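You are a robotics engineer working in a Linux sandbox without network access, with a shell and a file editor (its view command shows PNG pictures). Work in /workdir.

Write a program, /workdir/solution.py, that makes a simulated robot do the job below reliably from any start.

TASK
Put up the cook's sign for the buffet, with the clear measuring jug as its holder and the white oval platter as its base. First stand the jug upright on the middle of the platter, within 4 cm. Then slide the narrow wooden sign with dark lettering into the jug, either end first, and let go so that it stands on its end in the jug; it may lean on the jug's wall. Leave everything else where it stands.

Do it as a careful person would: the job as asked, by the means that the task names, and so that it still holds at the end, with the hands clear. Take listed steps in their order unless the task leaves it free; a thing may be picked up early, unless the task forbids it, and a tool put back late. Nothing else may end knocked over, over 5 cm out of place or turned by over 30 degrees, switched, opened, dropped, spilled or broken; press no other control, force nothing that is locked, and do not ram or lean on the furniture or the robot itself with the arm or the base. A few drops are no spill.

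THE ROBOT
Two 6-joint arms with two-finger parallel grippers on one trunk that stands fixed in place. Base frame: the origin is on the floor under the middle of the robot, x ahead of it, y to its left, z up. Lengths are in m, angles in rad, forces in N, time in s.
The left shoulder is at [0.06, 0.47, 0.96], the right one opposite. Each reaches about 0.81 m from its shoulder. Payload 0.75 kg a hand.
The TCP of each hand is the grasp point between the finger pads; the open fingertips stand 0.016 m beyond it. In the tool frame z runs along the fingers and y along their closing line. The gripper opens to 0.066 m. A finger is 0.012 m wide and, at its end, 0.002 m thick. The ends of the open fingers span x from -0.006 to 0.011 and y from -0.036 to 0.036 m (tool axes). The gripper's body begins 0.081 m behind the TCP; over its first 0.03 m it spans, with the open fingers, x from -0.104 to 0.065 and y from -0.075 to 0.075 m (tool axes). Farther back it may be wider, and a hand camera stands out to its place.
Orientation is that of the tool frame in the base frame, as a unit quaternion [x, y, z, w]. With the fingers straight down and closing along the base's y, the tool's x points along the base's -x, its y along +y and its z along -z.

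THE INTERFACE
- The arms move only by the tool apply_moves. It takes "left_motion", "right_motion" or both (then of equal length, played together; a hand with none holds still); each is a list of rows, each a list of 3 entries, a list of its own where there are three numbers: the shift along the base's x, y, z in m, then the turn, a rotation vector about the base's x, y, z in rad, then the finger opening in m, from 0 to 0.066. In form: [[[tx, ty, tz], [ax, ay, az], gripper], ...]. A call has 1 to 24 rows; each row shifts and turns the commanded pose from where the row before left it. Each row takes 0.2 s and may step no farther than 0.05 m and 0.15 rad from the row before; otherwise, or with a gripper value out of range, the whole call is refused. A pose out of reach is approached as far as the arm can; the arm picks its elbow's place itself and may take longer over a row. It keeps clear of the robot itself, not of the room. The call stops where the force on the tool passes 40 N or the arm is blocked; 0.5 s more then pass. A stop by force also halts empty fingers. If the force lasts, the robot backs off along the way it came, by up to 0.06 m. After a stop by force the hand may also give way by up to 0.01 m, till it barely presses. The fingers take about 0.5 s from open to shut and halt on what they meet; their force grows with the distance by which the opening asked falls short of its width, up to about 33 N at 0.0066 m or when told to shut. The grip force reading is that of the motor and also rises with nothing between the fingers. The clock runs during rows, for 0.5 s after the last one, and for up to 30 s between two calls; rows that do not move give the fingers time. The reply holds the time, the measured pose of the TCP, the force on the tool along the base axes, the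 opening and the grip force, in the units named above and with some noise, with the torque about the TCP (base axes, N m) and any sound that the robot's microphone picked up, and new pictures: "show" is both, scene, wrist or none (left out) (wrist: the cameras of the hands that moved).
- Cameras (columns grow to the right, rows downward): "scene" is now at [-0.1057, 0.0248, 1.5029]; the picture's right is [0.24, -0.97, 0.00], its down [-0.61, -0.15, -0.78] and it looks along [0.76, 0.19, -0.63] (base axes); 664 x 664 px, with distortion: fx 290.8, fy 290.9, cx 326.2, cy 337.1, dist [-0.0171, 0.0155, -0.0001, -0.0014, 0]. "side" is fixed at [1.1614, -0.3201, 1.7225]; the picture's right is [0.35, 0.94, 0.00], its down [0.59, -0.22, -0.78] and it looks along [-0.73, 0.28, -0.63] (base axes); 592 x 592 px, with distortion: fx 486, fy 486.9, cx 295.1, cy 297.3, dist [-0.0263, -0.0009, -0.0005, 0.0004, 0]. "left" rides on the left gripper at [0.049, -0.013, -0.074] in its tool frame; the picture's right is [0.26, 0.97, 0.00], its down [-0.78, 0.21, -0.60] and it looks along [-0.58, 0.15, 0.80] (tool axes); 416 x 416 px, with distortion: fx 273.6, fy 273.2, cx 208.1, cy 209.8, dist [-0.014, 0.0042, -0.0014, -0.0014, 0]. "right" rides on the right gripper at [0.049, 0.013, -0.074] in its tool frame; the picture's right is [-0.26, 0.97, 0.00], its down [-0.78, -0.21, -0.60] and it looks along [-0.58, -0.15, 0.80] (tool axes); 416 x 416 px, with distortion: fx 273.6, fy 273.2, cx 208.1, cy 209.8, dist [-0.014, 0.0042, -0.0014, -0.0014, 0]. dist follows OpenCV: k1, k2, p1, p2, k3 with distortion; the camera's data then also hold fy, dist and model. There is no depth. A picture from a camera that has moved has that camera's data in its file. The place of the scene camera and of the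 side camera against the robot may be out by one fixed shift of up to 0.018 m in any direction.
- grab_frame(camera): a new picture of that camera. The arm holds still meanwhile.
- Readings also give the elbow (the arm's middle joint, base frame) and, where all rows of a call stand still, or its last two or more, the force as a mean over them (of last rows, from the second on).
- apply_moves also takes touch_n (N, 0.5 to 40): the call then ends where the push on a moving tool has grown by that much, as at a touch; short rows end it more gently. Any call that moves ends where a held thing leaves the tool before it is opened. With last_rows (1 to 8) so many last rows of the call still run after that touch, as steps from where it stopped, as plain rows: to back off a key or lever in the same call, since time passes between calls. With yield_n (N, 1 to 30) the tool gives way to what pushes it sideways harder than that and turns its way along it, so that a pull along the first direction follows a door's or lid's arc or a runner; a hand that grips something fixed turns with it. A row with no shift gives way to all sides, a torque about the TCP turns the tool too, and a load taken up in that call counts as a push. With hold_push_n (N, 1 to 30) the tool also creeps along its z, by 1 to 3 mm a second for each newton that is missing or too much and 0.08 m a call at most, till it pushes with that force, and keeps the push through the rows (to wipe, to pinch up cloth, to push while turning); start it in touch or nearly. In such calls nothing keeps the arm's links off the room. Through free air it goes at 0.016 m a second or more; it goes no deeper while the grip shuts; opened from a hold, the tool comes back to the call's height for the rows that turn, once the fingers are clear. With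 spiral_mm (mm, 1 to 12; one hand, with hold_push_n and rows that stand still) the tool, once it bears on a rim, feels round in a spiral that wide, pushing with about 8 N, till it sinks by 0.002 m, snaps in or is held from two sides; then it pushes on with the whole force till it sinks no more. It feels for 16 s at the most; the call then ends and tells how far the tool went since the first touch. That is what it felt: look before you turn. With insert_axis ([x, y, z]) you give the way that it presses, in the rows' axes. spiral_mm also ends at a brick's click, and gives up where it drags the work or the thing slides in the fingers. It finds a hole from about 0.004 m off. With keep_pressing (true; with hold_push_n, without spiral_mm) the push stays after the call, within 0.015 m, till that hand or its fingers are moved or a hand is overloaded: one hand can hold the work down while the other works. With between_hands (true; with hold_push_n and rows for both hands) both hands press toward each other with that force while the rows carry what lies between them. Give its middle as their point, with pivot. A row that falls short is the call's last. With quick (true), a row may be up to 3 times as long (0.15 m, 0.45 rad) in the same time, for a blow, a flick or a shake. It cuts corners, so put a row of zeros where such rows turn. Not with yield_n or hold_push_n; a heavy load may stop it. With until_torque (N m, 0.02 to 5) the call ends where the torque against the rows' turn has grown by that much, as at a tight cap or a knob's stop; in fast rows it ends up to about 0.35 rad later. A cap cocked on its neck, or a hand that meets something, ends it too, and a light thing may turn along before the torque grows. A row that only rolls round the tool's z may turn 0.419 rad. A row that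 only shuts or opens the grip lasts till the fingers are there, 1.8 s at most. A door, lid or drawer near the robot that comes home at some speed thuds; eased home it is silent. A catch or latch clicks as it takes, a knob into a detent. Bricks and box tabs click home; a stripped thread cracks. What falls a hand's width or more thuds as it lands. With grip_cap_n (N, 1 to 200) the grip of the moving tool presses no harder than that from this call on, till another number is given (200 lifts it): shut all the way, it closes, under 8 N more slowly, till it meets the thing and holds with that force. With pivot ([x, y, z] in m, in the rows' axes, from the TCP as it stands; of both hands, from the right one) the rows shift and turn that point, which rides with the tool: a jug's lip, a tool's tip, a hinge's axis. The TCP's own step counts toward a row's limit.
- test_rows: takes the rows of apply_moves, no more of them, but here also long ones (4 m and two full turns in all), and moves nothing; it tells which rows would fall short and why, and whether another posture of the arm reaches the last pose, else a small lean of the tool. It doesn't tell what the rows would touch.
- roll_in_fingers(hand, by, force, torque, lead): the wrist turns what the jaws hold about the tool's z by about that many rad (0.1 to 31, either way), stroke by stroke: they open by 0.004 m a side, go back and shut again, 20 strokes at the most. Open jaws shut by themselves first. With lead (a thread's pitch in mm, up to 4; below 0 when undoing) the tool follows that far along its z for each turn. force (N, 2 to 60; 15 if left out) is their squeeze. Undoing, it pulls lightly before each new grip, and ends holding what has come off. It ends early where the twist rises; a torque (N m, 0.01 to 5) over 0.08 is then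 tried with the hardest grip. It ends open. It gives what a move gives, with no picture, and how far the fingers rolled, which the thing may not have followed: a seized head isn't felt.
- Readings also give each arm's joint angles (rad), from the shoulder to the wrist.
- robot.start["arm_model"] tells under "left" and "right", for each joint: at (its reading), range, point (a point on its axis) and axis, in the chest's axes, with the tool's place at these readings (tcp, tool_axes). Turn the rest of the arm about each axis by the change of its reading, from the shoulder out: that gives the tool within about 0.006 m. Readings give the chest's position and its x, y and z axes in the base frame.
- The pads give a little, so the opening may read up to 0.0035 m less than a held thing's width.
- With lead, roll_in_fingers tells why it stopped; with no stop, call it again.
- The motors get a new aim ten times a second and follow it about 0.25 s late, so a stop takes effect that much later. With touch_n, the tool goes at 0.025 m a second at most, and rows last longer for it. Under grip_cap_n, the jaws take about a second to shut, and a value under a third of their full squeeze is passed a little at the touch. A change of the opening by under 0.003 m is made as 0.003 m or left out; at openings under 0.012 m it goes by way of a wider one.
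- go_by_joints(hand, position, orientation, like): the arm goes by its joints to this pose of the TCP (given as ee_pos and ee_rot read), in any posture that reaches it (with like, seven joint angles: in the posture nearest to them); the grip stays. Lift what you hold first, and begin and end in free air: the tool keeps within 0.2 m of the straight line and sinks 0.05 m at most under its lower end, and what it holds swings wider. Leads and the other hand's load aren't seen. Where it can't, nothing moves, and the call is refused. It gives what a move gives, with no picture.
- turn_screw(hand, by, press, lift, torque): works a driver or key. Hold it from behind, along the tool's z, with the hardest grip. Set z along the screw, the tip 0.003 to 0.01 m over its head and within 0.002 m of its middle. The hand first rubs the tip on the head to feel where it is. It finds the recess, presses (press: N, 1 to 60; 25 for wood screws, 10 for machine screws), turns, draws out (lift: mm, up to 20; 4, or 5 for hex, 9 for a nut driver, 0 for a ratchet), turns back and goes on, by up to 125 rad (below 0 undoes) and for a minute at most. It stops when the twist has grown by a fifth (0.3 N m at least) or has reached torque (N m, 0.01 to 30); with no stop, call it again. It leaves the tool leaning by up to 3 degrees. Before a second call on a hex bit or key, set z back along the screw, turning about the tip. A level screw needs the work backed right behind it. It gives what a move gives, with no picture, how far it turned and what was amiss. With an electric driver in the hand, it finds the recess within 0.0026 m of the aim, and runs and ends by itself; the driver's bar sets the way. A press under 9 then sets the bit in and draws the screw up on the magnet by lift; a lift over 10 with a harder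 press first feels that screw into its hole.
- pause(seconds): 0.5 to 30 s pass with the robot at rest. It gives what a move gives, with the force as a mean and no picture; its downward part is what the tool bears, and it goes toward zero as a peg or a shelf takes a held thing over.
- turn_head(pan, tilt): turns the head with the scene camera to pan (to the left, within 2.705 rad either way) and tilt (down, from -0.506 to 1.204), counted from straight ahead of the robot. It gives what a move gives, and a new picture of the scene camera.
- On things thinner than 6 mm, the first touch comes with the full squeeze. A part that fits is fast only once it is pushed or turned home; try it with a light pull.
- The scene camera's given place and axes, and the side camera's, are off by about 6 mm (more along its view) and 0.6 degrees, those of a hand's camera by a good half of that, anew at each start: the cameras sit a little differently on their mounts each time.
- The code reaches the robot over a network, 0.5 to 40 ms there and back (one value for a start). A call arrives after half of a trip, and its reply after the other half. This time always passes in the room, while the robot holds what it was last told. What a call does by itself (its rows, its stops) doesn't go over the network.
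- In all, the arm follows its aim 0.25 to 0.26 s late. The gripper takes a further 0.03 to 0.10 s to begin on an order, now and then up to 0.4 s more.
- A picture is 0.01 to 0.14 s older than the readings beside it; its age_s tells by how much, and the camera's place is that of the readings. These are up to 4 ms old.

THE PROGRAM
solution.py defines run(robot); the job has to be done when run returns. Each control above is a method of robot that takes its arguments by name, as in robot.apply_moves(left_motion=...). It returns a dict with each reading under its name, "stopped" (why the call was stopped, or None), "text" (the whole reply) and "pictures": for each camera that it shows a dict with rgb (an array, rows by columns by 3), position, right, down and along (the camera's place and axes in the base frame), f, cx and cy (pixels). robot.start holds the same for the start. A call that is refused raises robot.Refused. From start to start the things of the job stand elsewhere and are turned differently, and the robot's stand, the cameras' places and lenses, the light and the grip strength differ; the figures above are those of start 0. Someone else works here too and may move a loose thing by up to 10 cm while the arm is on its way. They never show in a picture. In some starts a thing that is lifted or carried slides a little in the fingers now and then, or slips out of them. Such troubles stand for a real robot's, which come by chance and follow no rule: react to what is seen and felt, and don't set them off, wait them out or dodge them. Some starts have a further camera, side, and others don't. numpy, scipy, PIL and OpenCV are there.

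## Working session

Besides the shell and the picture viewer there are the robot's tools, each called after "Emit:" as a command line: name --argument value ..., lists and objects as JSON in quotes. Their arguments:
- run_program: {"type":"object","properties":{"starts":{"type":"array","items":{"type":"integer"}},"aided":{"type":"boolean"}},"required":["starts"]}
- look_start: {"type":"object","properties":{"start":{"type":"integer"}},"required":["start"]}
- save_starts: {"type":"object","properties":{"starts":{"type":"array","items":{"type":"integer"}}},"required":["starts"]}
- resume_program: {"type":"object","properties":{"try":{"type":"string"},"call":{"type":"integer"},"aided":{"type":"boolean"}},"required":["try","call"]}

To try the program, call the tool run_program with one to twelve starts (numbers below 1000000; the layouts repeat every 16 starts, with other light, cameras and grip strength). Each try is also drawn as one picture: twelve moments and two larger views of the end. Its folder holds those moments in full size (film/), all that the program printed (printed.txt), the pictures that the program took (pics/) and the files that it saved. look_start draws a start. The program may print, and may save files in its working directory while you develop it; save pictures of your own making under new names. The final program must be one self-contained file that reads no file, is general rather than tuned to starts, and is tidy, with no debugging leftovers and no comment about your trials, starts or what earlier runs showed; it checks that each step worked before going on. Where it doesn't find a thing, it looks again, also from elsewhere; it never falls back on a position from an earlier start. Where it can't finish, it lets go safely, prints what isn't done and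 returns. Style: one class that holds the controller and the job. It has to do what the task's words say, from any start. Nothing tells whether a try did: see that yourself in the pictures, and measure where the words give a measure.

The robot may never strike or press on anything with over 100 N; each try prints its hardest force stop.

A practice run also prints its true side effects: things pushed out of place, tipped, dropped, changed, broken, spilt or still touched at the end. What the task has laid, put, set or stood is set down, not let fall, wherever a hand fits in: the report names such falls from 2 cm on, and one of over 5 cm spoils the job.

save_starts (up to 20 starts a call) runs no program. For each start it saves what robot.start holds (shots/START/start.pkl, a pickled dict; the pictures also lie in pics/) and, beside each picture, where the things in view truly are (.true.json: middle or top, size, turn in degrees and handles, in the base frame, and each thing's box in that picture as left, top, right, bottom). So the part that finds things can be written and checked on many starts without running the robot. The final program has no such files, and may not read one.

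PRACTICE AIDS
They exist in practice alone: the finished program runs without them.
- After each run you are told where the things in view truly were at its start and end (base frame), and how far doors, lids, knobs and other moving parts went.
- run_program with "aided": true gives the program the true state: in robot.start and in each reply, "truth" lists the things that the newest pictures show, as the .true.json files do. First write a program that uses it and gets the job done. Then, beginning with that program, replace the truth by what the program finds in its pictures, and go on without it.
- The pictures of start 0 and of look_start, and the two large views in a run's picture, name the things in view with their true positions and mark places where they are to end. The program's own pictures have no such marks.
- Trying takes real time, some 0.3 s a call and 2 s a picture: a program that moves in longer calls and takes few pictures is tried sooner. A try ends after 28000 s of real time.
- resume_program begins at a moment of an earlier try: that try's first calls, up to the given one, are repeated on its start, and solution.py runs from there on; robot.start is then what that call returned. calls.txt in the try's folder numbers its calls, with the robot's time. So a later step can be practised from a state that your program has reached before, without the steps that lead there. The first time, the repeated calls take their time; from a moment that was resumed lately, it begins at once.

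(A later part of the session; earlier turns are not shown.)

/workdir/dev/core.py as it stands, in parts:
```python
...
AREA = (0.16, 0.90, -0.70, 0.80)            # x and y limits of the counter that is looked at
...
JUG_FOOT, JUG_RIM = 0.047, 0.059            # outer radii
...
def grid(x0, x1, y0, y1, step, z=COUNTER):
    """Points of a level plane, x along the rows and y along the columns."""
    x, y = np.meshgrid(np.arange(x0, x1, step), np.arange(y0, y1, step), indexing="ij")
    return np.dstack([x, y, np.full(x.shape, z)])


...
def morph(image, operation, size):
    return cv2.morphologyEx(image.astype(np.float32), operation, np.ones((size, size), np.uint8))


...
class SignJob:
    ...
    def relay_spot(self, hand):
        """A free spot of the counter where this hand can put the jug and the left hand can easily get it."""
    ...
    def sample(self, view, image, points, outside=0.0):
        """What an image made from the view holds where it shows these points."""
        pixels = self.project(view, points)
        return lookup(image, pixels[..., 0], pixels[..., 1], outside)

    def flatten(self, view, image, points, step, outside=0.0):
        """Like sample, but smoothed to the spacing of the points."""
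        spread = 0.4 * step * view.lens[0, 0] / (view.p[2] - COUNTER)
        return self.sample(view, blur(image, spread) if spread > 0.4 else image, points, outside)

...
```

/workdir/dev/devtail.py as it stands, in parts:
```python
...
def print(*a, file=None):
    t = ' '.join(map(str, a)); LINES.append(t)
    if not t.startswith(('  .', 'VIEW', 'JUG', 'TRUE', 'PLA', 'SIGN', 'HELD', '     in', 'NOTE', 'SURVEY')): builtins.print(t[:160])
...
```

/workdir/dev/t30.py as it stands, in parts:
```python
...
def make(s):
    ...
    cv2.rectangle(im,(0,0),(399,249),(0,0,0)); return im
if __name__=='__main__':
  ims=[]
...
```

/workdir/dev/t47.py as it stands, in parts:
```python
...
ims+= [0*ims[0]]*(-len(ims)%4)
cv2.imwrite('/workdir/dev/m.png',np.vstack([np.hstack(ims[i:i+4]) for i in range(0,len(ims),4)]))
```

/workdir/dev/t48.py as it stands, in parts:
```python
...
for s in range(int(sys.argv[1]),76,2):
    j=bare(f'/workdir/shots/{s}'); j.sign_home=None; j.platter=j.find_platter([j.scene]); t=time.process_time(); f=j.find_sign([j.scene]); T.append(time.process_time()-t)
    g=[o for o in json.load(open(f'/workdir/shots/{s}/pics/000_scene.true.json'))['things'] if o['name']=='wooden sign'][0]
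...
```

```bash
cd /workdir/dev; sed -n 250,290p p4_job.py; cat p0_head.py p5_top.py
```

```text
        directions = bearings + np.linspace(load.direction - bearings[0], last - bearings[-1], len(spots))
        under_foot = self.relief(spots, JUG_FOOT + 0.02)
        under_handle = self.relief(spots + HANDLE_LINE[-1, 0] * heading(directions + load.handle), 0.03)
        heights = np.maximum(under_foot, under_handle - HANDLE_END)
        bare = np.cumprod(under_foot < 0.001).sum()
        if bare > 2:
            count, heights = bare, heights + np.interp(plan.tilt, np.radians([35, 50]), (0.016, 0.008))
        else:
            count, heights = min(len(spots), 7), np.maximum.accumulate(heights[::-1])[::-1] + 0.026
        spots[:, 2] = COUNTER + heights
        for leg in np.split(np.arange(count), [1] if bare > 2 else range(1, count, 2)):
            if 0 < bare <= 2 and leg[0] <= 1 and self.sag(hand) > self.allowed_sag:
                self.allowed_sag += 0.01
                raise RuntimeError("the jug has slid in the fingers")
            poses = [self.pinch(spots[i] + self.sag(hand) * UP, directions[i], plan.side, plan.tilt) for i in leg]
            self.glide(hand, poses, 0.025 if leg[0] else 0.008)
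        load.at, load.direction = self.resting(spots[count - 1]), directions[count - 1]
        if under_foot[count - 1] < PLATTER_WELL + 0.005:
            load.trail, self.expected = [self.pinch(load.at, load.direction, plan.side, plan.tilt)], [load.at]

    def watch_platter(self, hand):
        """Follow the platter if it has moved, unless the jug may have pushed it."""
        seen = self.find_platter([self.scene_view(), self.hand_view(hand)])
        if seen and apart(seen.at, self.platter.at) > 0.02:
            self.platter = seen
            if self.platter_radius(self.arms[hand].load.at) > 1:
                raise RuntimeError("the platter has moved")

    def pull_jug(self, plan):
        """Grip the jug's handle, draw the jug along the counter, and let go."""
        hand, (p, R) = plan.hand, plan.pull[-1]
        self.park(self.other(hand))
        self.travel(hand, self.joints(hand, *plan.way[0]))
        self.arms[hand].opening = AJAR
        self.reach(hand, plan.way[1:2], 0.015, 0.004)
        self.check_jug_stayed()
        self.reach(hand, plan.way[2:], 0.012)
        if not 0.004 < self.set_fingers(hand, 0.0) < 0.03:
            raise RuntimeError("the fingers did not get the jug's handle")
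        self.jug.at = self.jug.at + p - plan.pull[0][0]
        self.expected = [self.jug.at]
"""Stand the measuring jug on the middle of the platter, then stand the wooden sign in the jug.

The counter's speckles serve as a map: every picture is matched to the first scene picture, which
tells where its camera, and so the hand, truly is. The clear jug shows where two such pictures of
the same stretch of counter differ. It is carried by its rim; the sign is carried by one end.
"""
from itertools import product
from types import SimpleNamespace as Thing

import cv2
import numpy as np
from scipy import ndimage
from scipy.optimize import least_squares
from scipy.spatial.transform import Rotation

UP = np.array([0.0, 0.0, 1.0])
COUNTER = 0.91                              # height of the counter top
AREA = (0.16, 0.90, -0.70, 0.80)            # x and y limits of the counter that is looked at
OPEN, AJAR = 0.066, 0.045                   # openings of the fingers
STILL = (np.zeros(3), np.zeros(3))
LAG_RISING = np.array([0.003, -0.002, 0.002, 0.004, 0.003, 0.004])      # how far each joint trails its command
LAG_FALLING = np.array([-0.003, -0.074, -0.014, -0.004, -0.006, -0.004])    # the shoulder's is per metre of reach

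PLATTER_AXES = np.array([0.18, 0.123])      # half length and half width
PLATTER_RIM, PLATTER_WELL = 0.028, 0.006    # heights over the counter
JUG_HEIGHT, JUG_FLOOR = 0.145, 0.007
JUG_FOOT, JUG_RIM = 0.047, 0.059            # outer radii
JUG_TAPER = (JUG_RIM - JUG_FOOT) / JUG_HEIGHT
JUG_SPOUT, JUG_HANDLE = 0.0715, 0.1015      # how far they stand out from the jug's axis
HANDLE_END = 0.033                          # height of the handle's free end over the foot
HANDLE_HALF = (0.0118, 0.0065)              # half width and thickness of its oval band
HANDLE_LINE = np.array([(r, 0.136) for r in (0.064, 0.069, 0.074, 0.079)]       # radii and heights along it
                       + [(0.084, 0.134), (0.089, 0.130), (0.0925, 0.124)]
                       + [(0.0935, z) for z in np.linspace(0.115, 0.04, 9)])
ALLOWED_OFFSET = 0.04                       # of the jug from the platter's middle
YAWS = np.radians(np.arange(0, 360, 3))
SIGN_HALF = np.array([0.085, 0.010, 0.0225])    # half length, thickness and width
SIGN_END = SIGN_HALF[0] - 0.016             # how far from its middle the sign is gripped
CARRY_HEIGHT = PLATTER_RIM + 0.022          # of the sign's lowest corner on its way to the jug
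CORNERS = np.array(list(product((-1.0, 1.0), repeat=3)))


def turn(vector):
    return Rotation.from_rotvec(vector).as_matrix()


def turn_vector(matrix):
    return Rotation.from_matrix(matrix).as_rotvec()


def heading(angle):
    """Level unit vectors at these angles from the base's x."""
    return np.stack([np.cos(angle), np.sin(angle), np.zeros_like(angle, dtype=float)], axis=-1)


def azimuth(vector):
    return np.arctan2(vector[..., 1], vector[..., 0])


def apart(a, b):
    """Distance as seen from above."""
    return np.linalg.norm((a - b)[..., :2], axis=-1)


def leaning(direction, tilt):
    """Tool axes with the fingers leaning from straight down toward direction, camera on top."""
    ahead, c, s = heading(direction), np.cos(tilt), np.sin(tilt)
    return np.column_stack([c * ahead + s * UP, np.cross(ahead, UP), s * ahead - c * UP])


def grid(x0, x1, y0, y1, step, z=COUNTER):
    """Points of a level plane, x along the rows and y along the columns."""
    x, y = np.meshgrid(np.arange(x0, x1, step), np.arange(y0, y1, step), indexing="ij")
    return np.dstack([x, y, np.full(x.shape, z)])


def grid_around(centre, half, step):
    return grid(centre[0] - half, centre[0] + half, centre[1] - half, centre[1] + half, step, centre[2])


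def blur(image, sigma, weight=None):
    if weight is None:
        return cv2.GaussianBlur(image, (0, 0), sigma)
    return blur(image * weight, sigma) / np.maximum(blur(weight, sigma), 1e-3)


def morph(image, operation, size):
    return cv2.morphologyEx(image.astype(np.float32), operation, np.ones((size, size), np.uint8))


def lookup(image, columns, rows, outside=0.0):
    return cv2.remap(image, columns.astype(np.float32), rows.astype(np.float32), cv2.INTER_LINEAR,
                     borderValue=(outside,) * 4)


def peaks(score, points, count, spacing):
    """The best (score, point) pairs that lie at least spacing apart."""
    score, found = score.copy(), []
    for _ in range(count):
        index = np.unravel_index(score.argmax(), score.shape)
        found.append((float(score[index]), points[index].copy()))
        score[apart(points, points[index]) < spacing] = -np.inf
    return found


def cheapest(plans):
    """The plan of least cost, or None."""
    return min(filter(None, plans), key=lambda plan: plan.cost, default=None)

    """The controller of both arms, and the job."""

    def __init__(self, robot):
        self.robot, self.now = robot, robot.start
        self.arms = {hand: self.model_arm(hand) for hand in ("left", "right")}
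        self.platter = self.jug = self.sign = self.sign_home = None
        self.sign_stands = self.sign_missed = self.finished = False
        self.to_do = ["nothing has been moved"]
        self.tolerance = 0.027      # for the jug's place; it widens if placing it again does not help
        self.allowed_sag = 0.012    # for the jug in the fingers; it widens if gripping it again does not help
        self.expected = []          # where to look for the jug first
        self.anchors = []           # hand pictures that tie the map to the robot
        self.map = self.scene = self.new_view(robot.start["pictures"]["scene"])

    # ---------------------------------------------------------------- the job

    def run(self):
        """Look and act by turns until the pictures show the job done, or the same trouble keeps coming back."""
        for hand in self.arms:
            self.attempt(self.hand_view, hand, self.robot.start["pictures"][hand])
        troubles = []
        while not self.finished and len(troubles) < 24:
            trouble = self.attempt(self.step)
            remedies = [self.take_back, self.put_down, self.back_off] if trouble else []
            for remedy, hand in product(remedies + [self.clear_hand], self.arms):
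                self.attempt(remedy, hand)
            troubles.append(trouble)
            if trouble and troubles[-4:] == [trouble] * 4:
                break
        print("Not done: " + "; ".join(self.to_do) if self.to_do else "Done.")

    def step(self):
        """Look, note what is still to do, and do the first of it."""
        self.look()
        offset = self.jug_offset()
        goals = {"the jug is not on the middle of the platter": offset < ALLOWED_OFFSET,
                 "the sign does not stand in the jug": self.sign_stands}
        self.to_do = [lack for lack, done in goals.items() if not done]
        if self.sign_stands:
            self.finished = True
        elif offset < self.tolerance:
            self.tolerance = 0.9 * ALLOWED_OFFSET
            self.move_sign(into_jug=True)
        elif self.sign and self.platter_radius(self.sign.at) < 1:
            self.move_sign(into_jug=False)
        else:
            if offset < ALLOWED_OFFSET:
                self.tolerance = min(self.tolerance + 0.005, 0.9 * ALLOWED_OFFSET)
            plan = self.choose_jug_move()
            plan.action(plan)

    def attempt(self, action, *arguments):
        """Do it. Returns the trouble that it met, if any."""
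        try:
            action(*arguments)
        except (RuntimeError, ValueError, IndexError, cv2.error, self.robot.Refused) as trouble:
            print("Trouble:", trouble)
            for hand, arm in self.arms.items():
                cut_short = self.now["stopped"] or np.abs(arm.aim - self.angles(hand)).max() > 0.07
                if cut_short:
                    arm.aim = self.angles(hand)
            return str(trouble)
        return None

    def take_back(self, hand):
        """Carry what the hand holds back to where it last could rest."""
        load, here = self.arms[hand].load, self.pose(hand)[0]
        if load:
            nearest = np.argmin([np.linalg.norm(p - here) for p, _ in load.trail])
            way = load.trail[nearest:0:-1] + [(load.trail[0][0] + 0.01 * UP, load.trail[0][1])]
            self.glide(hand, [(p + self.sag(hand) * UP, R) for p, R in way], 0.03)
            if load.name == "sign":
                self.lay_sign_back()

    def put_down(self, hand):
        """Lower what the hand holds until it bears on something, and let go of it."""
        if self.arms[hand].load:
            self.set_down(hand)
            self.arms[hand].load = None
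            self.set_fingers(hand, AJAR if self.now[hand + "_opening"] < 0.03 else OPEN)

    def back_off(self, hand):
        """Draw the open hand up and away from whatever it is near."""
        if not self.parked(hand):
            self.arms[hand].load = None
            self.set_fingers(hand, max(AJAR, self.arms[hand].opening))
            p, R = self.pose(hand)
            camera_below = R[2, 0] < 0
            away = -0.07 * R[:, 2] if camera_below else 0.07 * UP - 0.03 * heading(azimuth(R[:, 2]))
            self.glide(hand, [(p + away, R)])

    def clear_hand(self, hand):
        """Park the hand, and open it."""
        self.park(hand)
        if self.arms[hand].opening < OPEN:
            self.set_fingers(hand, OPEN)
```

```bash
cd /workdir/dev; cat p1_cam.py; sed -n 150,228p p3_arm.py
```

```text
    # ---------------------------------------------------------------- cameras

    def new_view(self, picture):
        """A picture with its camera, its colours against the counter's, and where it is not hidden."""
        axes = np.column_stack([picture["right"], picture["down"], picture["along"]])
        axes, place = Rotation.from_matrix(axes).as_matrix(), np.array(picture["position"], float)
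        lens = np.array([[picture["f"], 0, picture["cx"]], [0, picture.get("fy", picture["f"]), picture["cy"]],
                         [0, 0, 1.0]])
        view = Thing(rgb=np.asarray(picture["rgb"], np.float32), p=place, R=axes, read_p=place, read_R=axes,
                     lens=lens, dist=np.array(picture.get("dist", np.zeros(5)), float), ties=None)
        colours = self.sample(view, view.rgb, grid(*AREA, 0.004)).reshape(-1, 3)
        low, high = colours.min(axis=1), colours.max(axis=1)
        colours = colours[(low > 0.75 * high) & (low > 110) & (high < 250)]
        white = 200.0
        if len(colours) > 100:
            white = np.median(colours[colours.sum(axis=1) >= np.median(colours.sum(axis=1))], axis=0)
        view.tone = np.log(blur(view.rgb, 0.6) / white + 0.02).astype(np.float32)
        view.olive, view.clear = self.sort_pixels(view.tone)
        return view

    @staticmethod
    def sort_pixels(tone):
        """Masks of the sign's olive colour, and of what is not hidden by dark things, lettering or glare on it."""
        red, green, blue = tone.transpose(2, 0, 1)
        hue = (red - green < 0.42 * (green - blue)) & (red - green > -0.04) & (green > -2.3)
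        olive, tinted = (morph(morph(mask, cv2.MORPH_CLOSE, 3), cv2.MORPH_OPEN, 3)
                         for mask in (hue & (green - blue > 0.2) & (green < -0.03), hue & (green - blue > 0.07)))
        dark = morph(morph((tone.max(axis=2) < -0.6) & (olive == 0), cv2.MORPH_OPEN, 7), cv2.MORPH_DILATE, 3)
        lettered = morph((green < -0.4) & (green - blue > 0.07) & (red - green < 0.1), cv2.MORPH_OPEN, 3)
        patches = ndimage.label(ndimage.binary_fill_holes(tinted))[0]
        olive_share = np.bincount(patches.ravel(), olive.ravel()) / np.maximum(np.bincount(patches.ravel()), 1)
        glare = morph((olive_share[patches] > 0.25) & (olive == 0), cv2.MORPH_OPEN, 5)
        return olive, 1 - np.max([dark, lettered, glare], axis=0) * (1 - olive)

    @staticmethod
    def project(view, points, pose=None):
        """The pixels at which the view shows these points."""
        place, axes = pose or (view.p, view.R)
        local = (points - place) @ axes
        depth = np.maximum(local[..., 2], 1e-3)
        x, y = np.clip(local[..., 0] / depth, -2, 2), np.clip(local[..., 1] / depth, -2, 2)
        k1, k2, p1, p2, k3 = view.dist
        r2 = x * x + y * y
        gain = 1 + r2 * (k1 + r2 * (k2 + r2 * k3))
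        bent = np.stack([x * gain + 2 * p1 * x * y + p2 * (r2 + 2 * x * x),
                         y * gain + p1 * (r2 + 2 * y * y) + 2 * p2 * x * y], axis=-1)
        return bent * np.diag(view.lens)[:2] + view.lens[:2, 2]

    @staticmethod
    def rays(view, pixels):
        """Directions of these pixels in the camera's own axes."""
        flat = cv2.undistortPoints(np.asarray(pixels, float).reshape(-1, 1, 2), view.lens, view.dist)[:, 0]
        return np.column_stack([flat, np.ones(len(flat))])

    @staticmethod
    def meet(origin, directions, z=COUNTER):
        """Where rays from origin meet the level plane at z."""
        return origin + directions * (z - origin[2]) / np.minimum(directions[..., 2:], -1e-3)

    def sample(self, view, image, points, outside=0.0):
        """What an image made from the view holds where it shows these points."""
        pixels = self.project(view, points)
        return lookup(image, pixels[..., 0], pixels[..., 1], outside)

    def flatten(self, view, image, points, step, outside=0.0):
        """Like sample, but smoothed to the spacing of the points."""
        spread = 0.4 * step * view.lens[0, 0] / (view.p[2] - COUNTER)
        return self.sample(view, blur(image, spread) if spread > 0.4 else image, points, outside)

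    def speckles(self, view, points, step):
        """The counter's pattern as seen from above, and where it can be used."""
        steep = view.p[2] - COUNTER > 0.33 * np.linalg.norm(points - view.p, axis=2)
        usable = ((self.sample(view, view.clear * (1 - view.olive), points) > 0.99) & steep).astype(np.float32)
        grey = self.flatten(view, view.tone[..., 1].copy(), points, step)
        fine = 0.003 / step
        pattern = (blur(grey, fine, usable) - blur(grey, 4 * fine, usable)) * usable
        return pattern / np.sqrt(blur(pattern ** 2, 8 * fine, usable) + 0.02 ** 2), usable

    def match_to_map(self, view, step, half, reach):
        """Points where patches of the view lie by its camera's pose, and where the map has them."""
        points = grid(*AREA, step)
        pattern, usable = self.speckles(view, points, step)
        chart = np.pad(self.speckles(self.map, points, step)[0], reach)
        whole = cv2.blur(usable, (2 * half + 1,) * 2, borderType=cv2.BORDER_CONSTANT) > 0.85
        whole[:half], whole[-half:], whole[:, :half], whole[:, -half:] = False, False, False, False
        stride = max(4, int(np.sqrt(whole.sum() / 400)))
        seen, mapped = [], []
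        for i, j in np.argwhere(whole[::stride, ::stride]) * stride:
            patch = pattern[i - half:i + half + 1, j - half:j + half + 1]
            window = chart[i - half:i + half + 1 + 2 * reach, j - half:j + half + 1 + 2 * reach]
            fit = cv2.matchTemplate(window, patch, cv2.TM_CCORR_NORMED)
            a, b = np.unravel_index(fit.argmax(), fit.shape)
            if fit[a, b] > 0.5 and 0 < a < 2 * reach and 0 < b < 2 * reach:
                slope = np.array([fit[a + 1, b] - fit[a - 1, b], fit[a, b + 1] - fit[a, b - 1]])
                curve = 2 * fit[a, b] - np.array([fit[a + 1, b] + fit[a - 1, b], fit[a, b + 1] + fit[a, b - 1]])
                shift = np.array([a, b]) - reach + slope / (2 * curve + 1e-6)
                seen.append(points[i, j])
                mapped.append(points[i, j] + np.append(shift * step, 0))
        return np.array(seen), np.array(mapped)

    def register(self, view):
        """Correct the view's pose so that its counter lies on the map's. False if they don't match."""
        first_p, first_R = view.p, view.R
        for step, half, reach, tolerance in ((0.003, 11, 30, 0.004), (0.002, 13, 8, 0.002), (0.002, 12, 3, 0.0015)):
            seen, mapped = self.match_to_map(view, step, half, reach)
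            agree = cv2.findHomography(seen[:, :2], mapped[:, :2], cv2.RANSAC, tolerance)[1] if len(seen) > 20 else None
            if agree is None or agree.sum() < 20:
                break
            agree = agree.ravel() > 0
            rays, mapped = (seen[agree] - view.p) @ view.R, mapped[agree]

            def misfit(change):
                landed = self.meet(first_p + change[:3], rays @ (turn(change[3:]) @ first_R).T)
                return np.concatenate([(landed - mapped)[:, :2].ravel() / 0.002, change[:3] / 0.01, change[3:] / 0.07])

            change = least_squares(misfit, np.zeros(6), loss="soft_l1", x_scale=0.01).x
            if np.linalg.norm(change[:3]) > 0.06 or np.linalg.norm(change[3:]) > 0.25:
                break
            view.p, view.R = first_p + change[:3], turn(change[3:]) @ first_R
        else:
            some = np.linspace(0, len(rays) - 1, 60).astype(int)
            view.ties = rays[some], self.project(self.map, mapped[some])
            return True
        view.p, view.R = first_p, first_R
        return False

    def adjust_map(self):
        """Refine the poses of the map's camera and of the first hand pictures together."""
        views = [self.map] + self.anchors

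        def poses(changes):
            return [(v.read_p + c[:3], turn(c[3:]) @ v.read_R) for v, c in zip(views, changes.reshape(-1, 6))]

        def misfit(changes):
            map_pose, *hand_poses = poses(changes)
            parts = [changes / np.repeat([0.012, 0.008] + [0.008, 0.06] * len(hand_poses), 3)]
            for view, (place, axes) in zip(self.anchors, hand_poses):
                rays, pixels = view.ties
                parts.append((self.project(self.map, self.meet(place, rays @ axes.T), map_pose) - pixels).ravel() / 0.3)
            return np.concatenate(parts)

        now = np.concatenate([np.append(v.p - v.read_p, turn_vector(v.R @ v.read_R.T)) for v in views])
        for view, pose in zip(views, poses(least_squares(misfit, now, loss="soft_l1", x_scale=0.01).x)):
            view.p, view.R = pose
        self.scene.p, self.scene.R = self.map.p, self.map.R

    def scene_view(self):
        """A new picture of the scene camera, which stays where it was for the map."""
        view = self.new_view(self.robot.grab_frame(camera="scene")["pictures"]["scene"])
        view.p, view.R = self.map.p, self.map.R
        return view

    def hand_view(self, hand, picture=None):
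        """A picture of that hand's camera. Those of an empty hand also calibrate its arm."""
        arm = self.arms[hand]
        view = self.new_view(picture or self.robot.grab_frame(camera=hand)["pictures"][hand])
        view.angles = self.angles(hand)
        view.p, view.R = self.camera_at(hand, view.angles)
        if arm.load is None and self.register(view):
            arm.views.append(view)
            if len(self.anchors) < 5:
                self.anchors.append(view)
                self.adjust_map()
            self.calibrate(hand)
        return view

    def camera_at(self, hand, q):
        """Where the hand's camera truly is when the joints read q."""
        arm, (p, R) = self.arms[hand], self.tool_at(hand, q)
        return p + R @ (arm.camera[0] + arm.mount[:3]), R @ turn(arm.mount[3:]) @ arm.camera[1]

    def calibrate(self, hand):
        """Find the offsets of the arm's joints, shoulder and camera that explain where its pictures were taken."""
        arm = self.arms[hand]
        leeway = np.repeat([0.02, 0.05, 0.006, 0.003, 0.006], 3)

        def misfit(values):
            arm.offsets, arm.shift, arm.mount = np.split(values * leeway, [6, 9])
            parts = [values]
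            for view in arm.views[-16:]:
                p, R = self.camera_at(hand, view.angles)
                parts += [(p - view.p) / 0.0015, turn_vector(R @ view.R.T) / 0.004]
            return np.concatenate(parts)

        start = np.concatenate([arm.offsets, arm.shift, arm.mount]) / leeway
        misfit(least_squares(misfit, start + 1e-3, loss="soft_l1", f_scale=2, max_nfev=15).x)

            path += [(p + share * (next_p - p), turn(share * spin) @ R) for share in np.linspace(0, 1, count + 1)[1:]]
            p, R = next_p, next_R
        if arm.load:
            arm.load.trail += path
        aimed = self.forward(arm, arm.aim)
        for pose in path:
            before, q, last = q, self.joints(hand, *pose), aimed
            aimed = self.aim_at(hand, before, q)
            shift, spin = aimed[0] - last[0], turn_vector(aimed[1] @ last[1].T)
            count = int(max(np.linalg.norm(shift) / 0.045, np.linalg.norm(spin) / 0.14)) + 1
            rows += [(shift / count, spin / count)] * count
        self.command(hand, rows)
        if np.linalg.norm(self.pose(hand)[0] - p) > 0.03:
            raise RuntimeError(f"the {hand} arm fell short")

    def reach(self, hand, poses, pace, within=0.003):
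        """Glide through the poses, and make up for what is still missing at the last one."""
        for _ in range(4):
            self.glide(hand, poses, pace)
            poses, (p, R) = poses[-1:], self.pose(hand)
            if np.linalg.norm(poses[0][0] - p) < within and np.linalg.norm(turn_vector(poses[0][1] @ R.T)) < 0.025:
                return

    def set_fingers(self, hand, opening):
        """Open or shut the fingers. Returns the opening at which they come to rest."""
        self.arms[hand].opening = opening
        self.command(hand, [STILL] * 4)
        return self.now[hand + "_opening"]

    def set_down(self, hand):
        """Lower the hand until what it holds bears on something."""
        arm = self.arms[hand]
        for _ in range(4):
            before, height = self.angles(hand), self.pose(hand)[0][2]
            self.command(hand, [STILL] * 10, hold_push_n=3, insert_axis=[0, 0, -1])
            arm.aim = arm.aim + self.angles(hand) - before
            if height - self.pose(hand)[0][2] < 0.022:
                return

    def sweep(self, hand, first, last):
        """Poses on the way from one set of joint angles to another."""
        count = int(np.abs(last - first).max() / 0.08) + 2
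        return [self.tool_at(hand, q) for q in np.linspace(first, last, count)[1:]]

    def travel(self, hand, last):
        """Take the empty hand to these joint angles, over the things if they are in the way."""
        first, lift = self.angles(hand), np.array([0, -0.35, 0, 0, 0, 0])
        routes = ([first, last], [first, last + lift, last], [first, first + lift, last],
                  [first, first + lift, last + lift, last])
        wanted = min([0.04] + [self.hand_gap(self.tool_at(hand, q)) - 0.002 for q in (first, last)])

        def room(route):
            poses = [pose for leg in zip(route, route[1:]) for pose in self.sweep(hand, *leg)]
            return min([wanted] + [self.hand_gap(pose) for pose in poses])

        route = max(routes, key=room)
        for a, b in zip(route, route[1:]):
            for q in np.linspace(a, b, int(np.abs(b - a).max() / 1.6) + 2)[1:]:
                p, R = self.aim_at(hand, self.angles(hand), q)
                self.check(hand, self.robot.go_by_joints(
                    hand=hand, position=p.tolist(), orientation=Rotation.from_matrix(R).as_quat().tolist(),
                    like=np.insert(q, 2, 0).tolist()))

    @staticmethod
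    def other(hand):
        return "right" if hand == "left" else "left"

    def parked(self, hand):
        return np.abs(self.angles(hand) - self.arms[hand].home).max() < 0.15

    def park(self, hand):
        if not self.parked(hand):
            self.travel(hand, self.arms[hand].home)

    def roll_side(self, hand):
        """To which side of its arm a hand with the camera on top can point without rolling all the way round."""
        roll = self.angles(hand)[5]
        return self.arms[hand].sense * (np.sign(roll) if abs(roll) > 0.3 else -1)
```

Emit:
save_starts --starts '[40010,40000,40001,40002,40003,40004,40005,40006,40007,40008,40009,40011,40012,40013,40014,40015]'

```text
shots/40010: start.pkl, pics/000_scene.true.json, pics/000_right.true.json, pics/000_left.true.json, pics/000_side.true.json
shots/40000: start.pkl, pics/000_scene.true.json, pics/000_right.true.json, pics/000_left.true.json, pics/000_side.true.json
shots/40001: start.pkl, pics/000_scene.true.json, pics/000_right.true.json, pics/000_left.true.json, pics/000_side.true.json
shots/40002: start.pkl, pics/000_scene.true.json, pics/000_right.true.json, pics/000_left.true.json, pics/000_side.true.json
shots/40003: start.pkl, pics/000_scene.true.json, pics/000_right.true.json, pics/000_left.true.json, pics/000_side.true.json
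shots/40004: start.pkl, pics/000_scene.true.json, pics/000_right.true.json, pics/000_left.true.json, pics/000_side.true.json
shots/40005: start.pkl, pics/000_scene.true.json, pics/000_right.true.json, pics/000_left.true.json, pics/000_side.true.json
shots/40006: start.pkl, pics/000_scene.true.json, pics/000_right.true.json, pics/000_left.true.json, pics/000_side.true.json
shots/40007: start.pkl, pics/000_scene.true.json, pics/000_right.true.json, pics/000_left.true.json, pics/000_side.true.json
shots/40008: start.pkl, pics/000_scene.true.json, pics/000_right.true.json, pics/000_left.true.json, pics/000_side.true.json
shots/40009: start.pkl, pics/000_scene.true.json, pics/000_right.true.json, pics/000_left.true.json, pics/000_side.true.json
shots/40011: start.pkl, pics/000_scene.true.json, pics/000_right.true.json, pics/000_left.true.json, pics/000_side.true.json
shots/40012: start.pkl, pics/000_scene.true.json, pics/000_right.true.json, pics/000_left.true.json, pics/000_side.true.json
shots/40013: start.pkl, pics/000_scene.true.json, pics/000_right.true.json, pics/000_left.true.json, pics/000_side.true.json
shots/40014: start.pkl, pics/000_scene.true.json, pics/000_right.true.json, pics/000_left.true.json, pics/000_side.true.json
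shots/40015: start.pkl, pics/000_scene.true.json, pics/000_right.true.json, pics/000_left.true.json, pics/000_side.true.json
```

```bash
cd /workdir/dev; cat > t50.py <<'E'
# the counter mask and the relay spot, offline
from t30 import *
def show(job,stone,spots):
    step=0.01; points=grid(*AREA,0.0025)
    rgb=job.sample(job.map,job.map.rgb,points).astype(np.uint8)[...,::-1].copy()
    m=cv2.resize(stone.astype(np.uint8),rgb.shape[1::-1],interpolation=cv2.INTER_NEAREST)
    cs,_=cv2.findContours(m,cv2.RETR_LIST,cv2.CHAIN_APPROX_NONE); cv2.drawContours(rgb,cs,-1,(0,0,255),1)
    for p in spots: cv2.circle(rgb,(int((p[1]-AREA[2])/0.0025),int((p[0]-AREA[0])/0.0025)),int(JUG_FOOT/0.0025),(255,0,0),1)
    return rgb[::-1,::-1].copy()
if __name__=='__main__':
    ims=[]
    for s in map(int,sys.argv[1:]):
        job=make(s); job.sign_home=job.sign
        step=0.01; points=grid(*AREA,step)
        tone=job.flatten(job.map,job.map.tone,points,step,-9.0)
        stone=morph((tone.min(axis=2)>-0.45)&(np.ptp(tone,axis=2)<0.3),cv2.MORPH_CLOSE,3)
        spots=[job.relay_spot(h) for h in ('left','right')]; print(s,np.round(spots,2).tolist())
        im=show(job,stone,spots); cv2.putText(im,str(s),(3,14),0,0.5,(0,0,255),1); ims.append(im)
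    while len(ims)%2: ims.append(ims[0]*0)
    cv2.imwrite('/workdir/dev/m.png',np.vstack([np.hstack(ims[i:i+2]) for i in range(0,len(ims),2)]))
E
python3 t50.py 40010 10 26 42 58 74
```

```text
40010 [[0.33, -0.03, 0.91], [0.33, -0.03, 0.91]]
10 [[0.4, 0.3, 0.91], [0.39, -0.02, 0.91]]
26 [[0.41, 0.3, 0.91], [0.41, -0.04, 0.91]]
42 [[0.4, 0.3, 0.91], [0.4, -0.03, 0.91]]
58 [[0.41, 0.3, 0.91], [0.41, -0.04, 0.91]]
74 [[0.42, 0.31, 0.91], [0.41, -0.04, 0.91]]
```

View /workdir/dev/m.png

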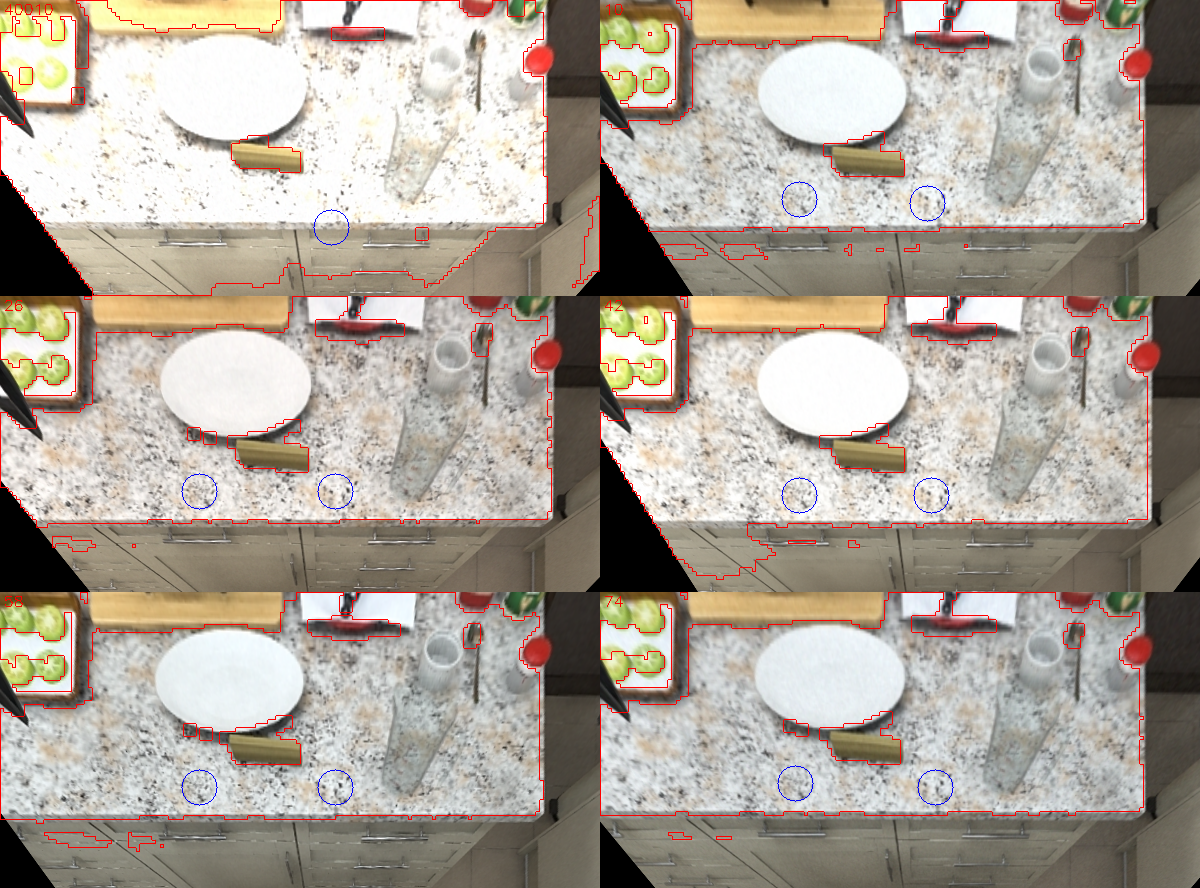

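```bash
cd /workdir/dev; cat > t51.py <<'E'
from t50 import *
import os
def edge(job):
    points=grid(0.2,0.5,-0.4,0.5,0.004); best=[]
    for slope in np.linspace(-0.25,0.25,51):
        sheared=points+slope*points[...,1:2]*(1,0,0)
        profile=np.median(job.sample(job.map,job.map.tone[...,1].copy(),sheared),axis=1)
        rise=profile[4:]-profile[:-4]
        best.append((rise.max(),points[rise.argmax()+2,0,0],slope,rise))
    return max(best,key=lambda b:b[0]),points[2:-2,0,0]
if __name__=='__main__':
    ss=sorted(int(s) for s in os.listdir('/workdir/shots')); rows={}
    for s in ss:
        job=make(s); (r,x,sl,rise),xs=edge(job); second=rise[np.abs(xs-x)>0.03].max()
        rows.setdefault(s%16,[]).append(f"{x:.3f}/{sl:+.2f}/{r:.2f}/{second:.2f}")
    for k in sorted(rows): print(k,' '.join(rows[k]))
E
python3 t51.py
```

```text
0 0.332/-0.02/0.46/0.06 0.348/+0.02/0.47/0.07 0.336/+0.01/0.44/0.06 0.352/+0.02/0.46/0.09 0.336/-0.01/0.46/0.06 0.336/+0.01/0.47/0.07
1 0.332/+0.00/0.43/0.06 0.328/+0.01/0.44/0.06 0.332/+0.01/0.45/0.07 0.332/+0.00/0.45/0.07 0.336/+0.00/0.44/0.08 0.332/+0.01/0.44/0.06
2 0.244/+0.00/0.47/0.06 0.220/+0.00/0.49/0.06 0.236/+0.01/0.50/0.05 0.236/-0.01/0.48/0.04 0.244/+0.00/0.47/0.05 0.252/+0.01/0.44/0.06 0.232/+0.00/0.48/0.05
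3 0.396/-0.01/0.45/0.08 0.384/+0.00/0.46/0.07 0.396/+0.00/0.44/0.08 0.384/+0.01/0.46/0.07 0.384/+0.00/0.44/0.07 0.408/-0.01/0.46/0.08
4 0.272/+0.00/0.48/0.07 0.292/+0.00/0.46/0.08 0.264/-0.03/0.48/0.10 0.284/+0.00/0.48/0.08 0.280/+0.01/0.47/0.08 0.284/+0.01/0.46/0.07
5 0.296/+0.01/0.47/0.08 0.284/+0.00/0.45/0.09 0.288/+0.00/0.46/0.10 0.272/+0.00/0.47/0.09 0.280/+0.01/0.49/0.09 0.300/+0.01/0.48/0.07
6 0.340/+0.01/0.43/0.06 0.332/+0.00/0.45/0.11 0.352/+0.00/0.46/0.09 0.332/+0.01/0.46/0.11 0.340/+0.01/0.44/0.06 0.328/+0.01/0.44/0.14
7 0.332/-0.01/0.43/0.07 0.340/+0.00/0.46/0.08 0.332/+0.00/0.43/0.06 0.340/-0.01/0.45/0.06 0.348/+0.00/0.46/0.08 0.332/+0.00/0.43/0.06
8 0.332/+0.00/0.45/0.11 0.332/+0.01/0.43/0.10 0.328/+0.00/0.44/0.11 0.332/+0.01/0.47/0.07 0.332/+0.01/0.46/0.07 0.336/+0.01/0.42/0.07
9 0.292/+0.00/0.48/0.10 0.292/+0.02/0.45/0.09 0.300/+0.01/0.48/0.12 0.292/+0.00/0.46/0.10 0.296/+0.00/0.47/0.09 0.284/+0.02/0.48/0.10 0.284/+0.01/0.46/0.11
10 0.336/+0.00/0.43/0.09 0.336/+0.00/0.47/0.10 0.332/+0.00/0.45/0.07 0.340/+0.00/0.45/0.05 0.348/+0.00/0.47/0.07 0.336/+0.04/0.30/0.10
11 0.228/-0.01/0.43/0.04 0.240/+0.00/0.46/0.05 0.232/+0.00/0.52/0.05 0.248/+0.00/0.43/0.06 0.240/-0.01/0.46/0.07 0.248/+0.01/0.47/0.08
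12 0.348/+0.00/0.46/0.07 0.348/+0.00/0.46/0.07 0.344/+0.01/0.44/0.08 0.344/+0.02/0.46/0.08 0.332/-0.01/0.47/0.07
13 0.236/+0.00/0.48/0.09 0.248/+0.00/0.49/0.09 0.248/+0.02/0.47/0.10 0.240/+0.01/0.47/0.11 0.236/+0.00/0.50/0.10 0.244/+0.02/0.47/0.10
14 0.292/+0.00/0.47/0.07 0.280/+0.01/0.45/0.06 0.288/+0.00/0.49/0.06 0.280/+0.00/0.46/0.07 0.292/+0.00/0.46/0.06 0.284/-0.01/0.44/0.12
15 0.236/+0.00/0.45/0.14 0.228/+0.00/0.55/0.15 0.252/+0.00/0.48/0.15 0.252/+0.00/0.50/0.15 0.244/+0.01/0.52/0.14 0.236/+0.01/0.48/0.14 0.236/-0.02/0.49/0.16
```

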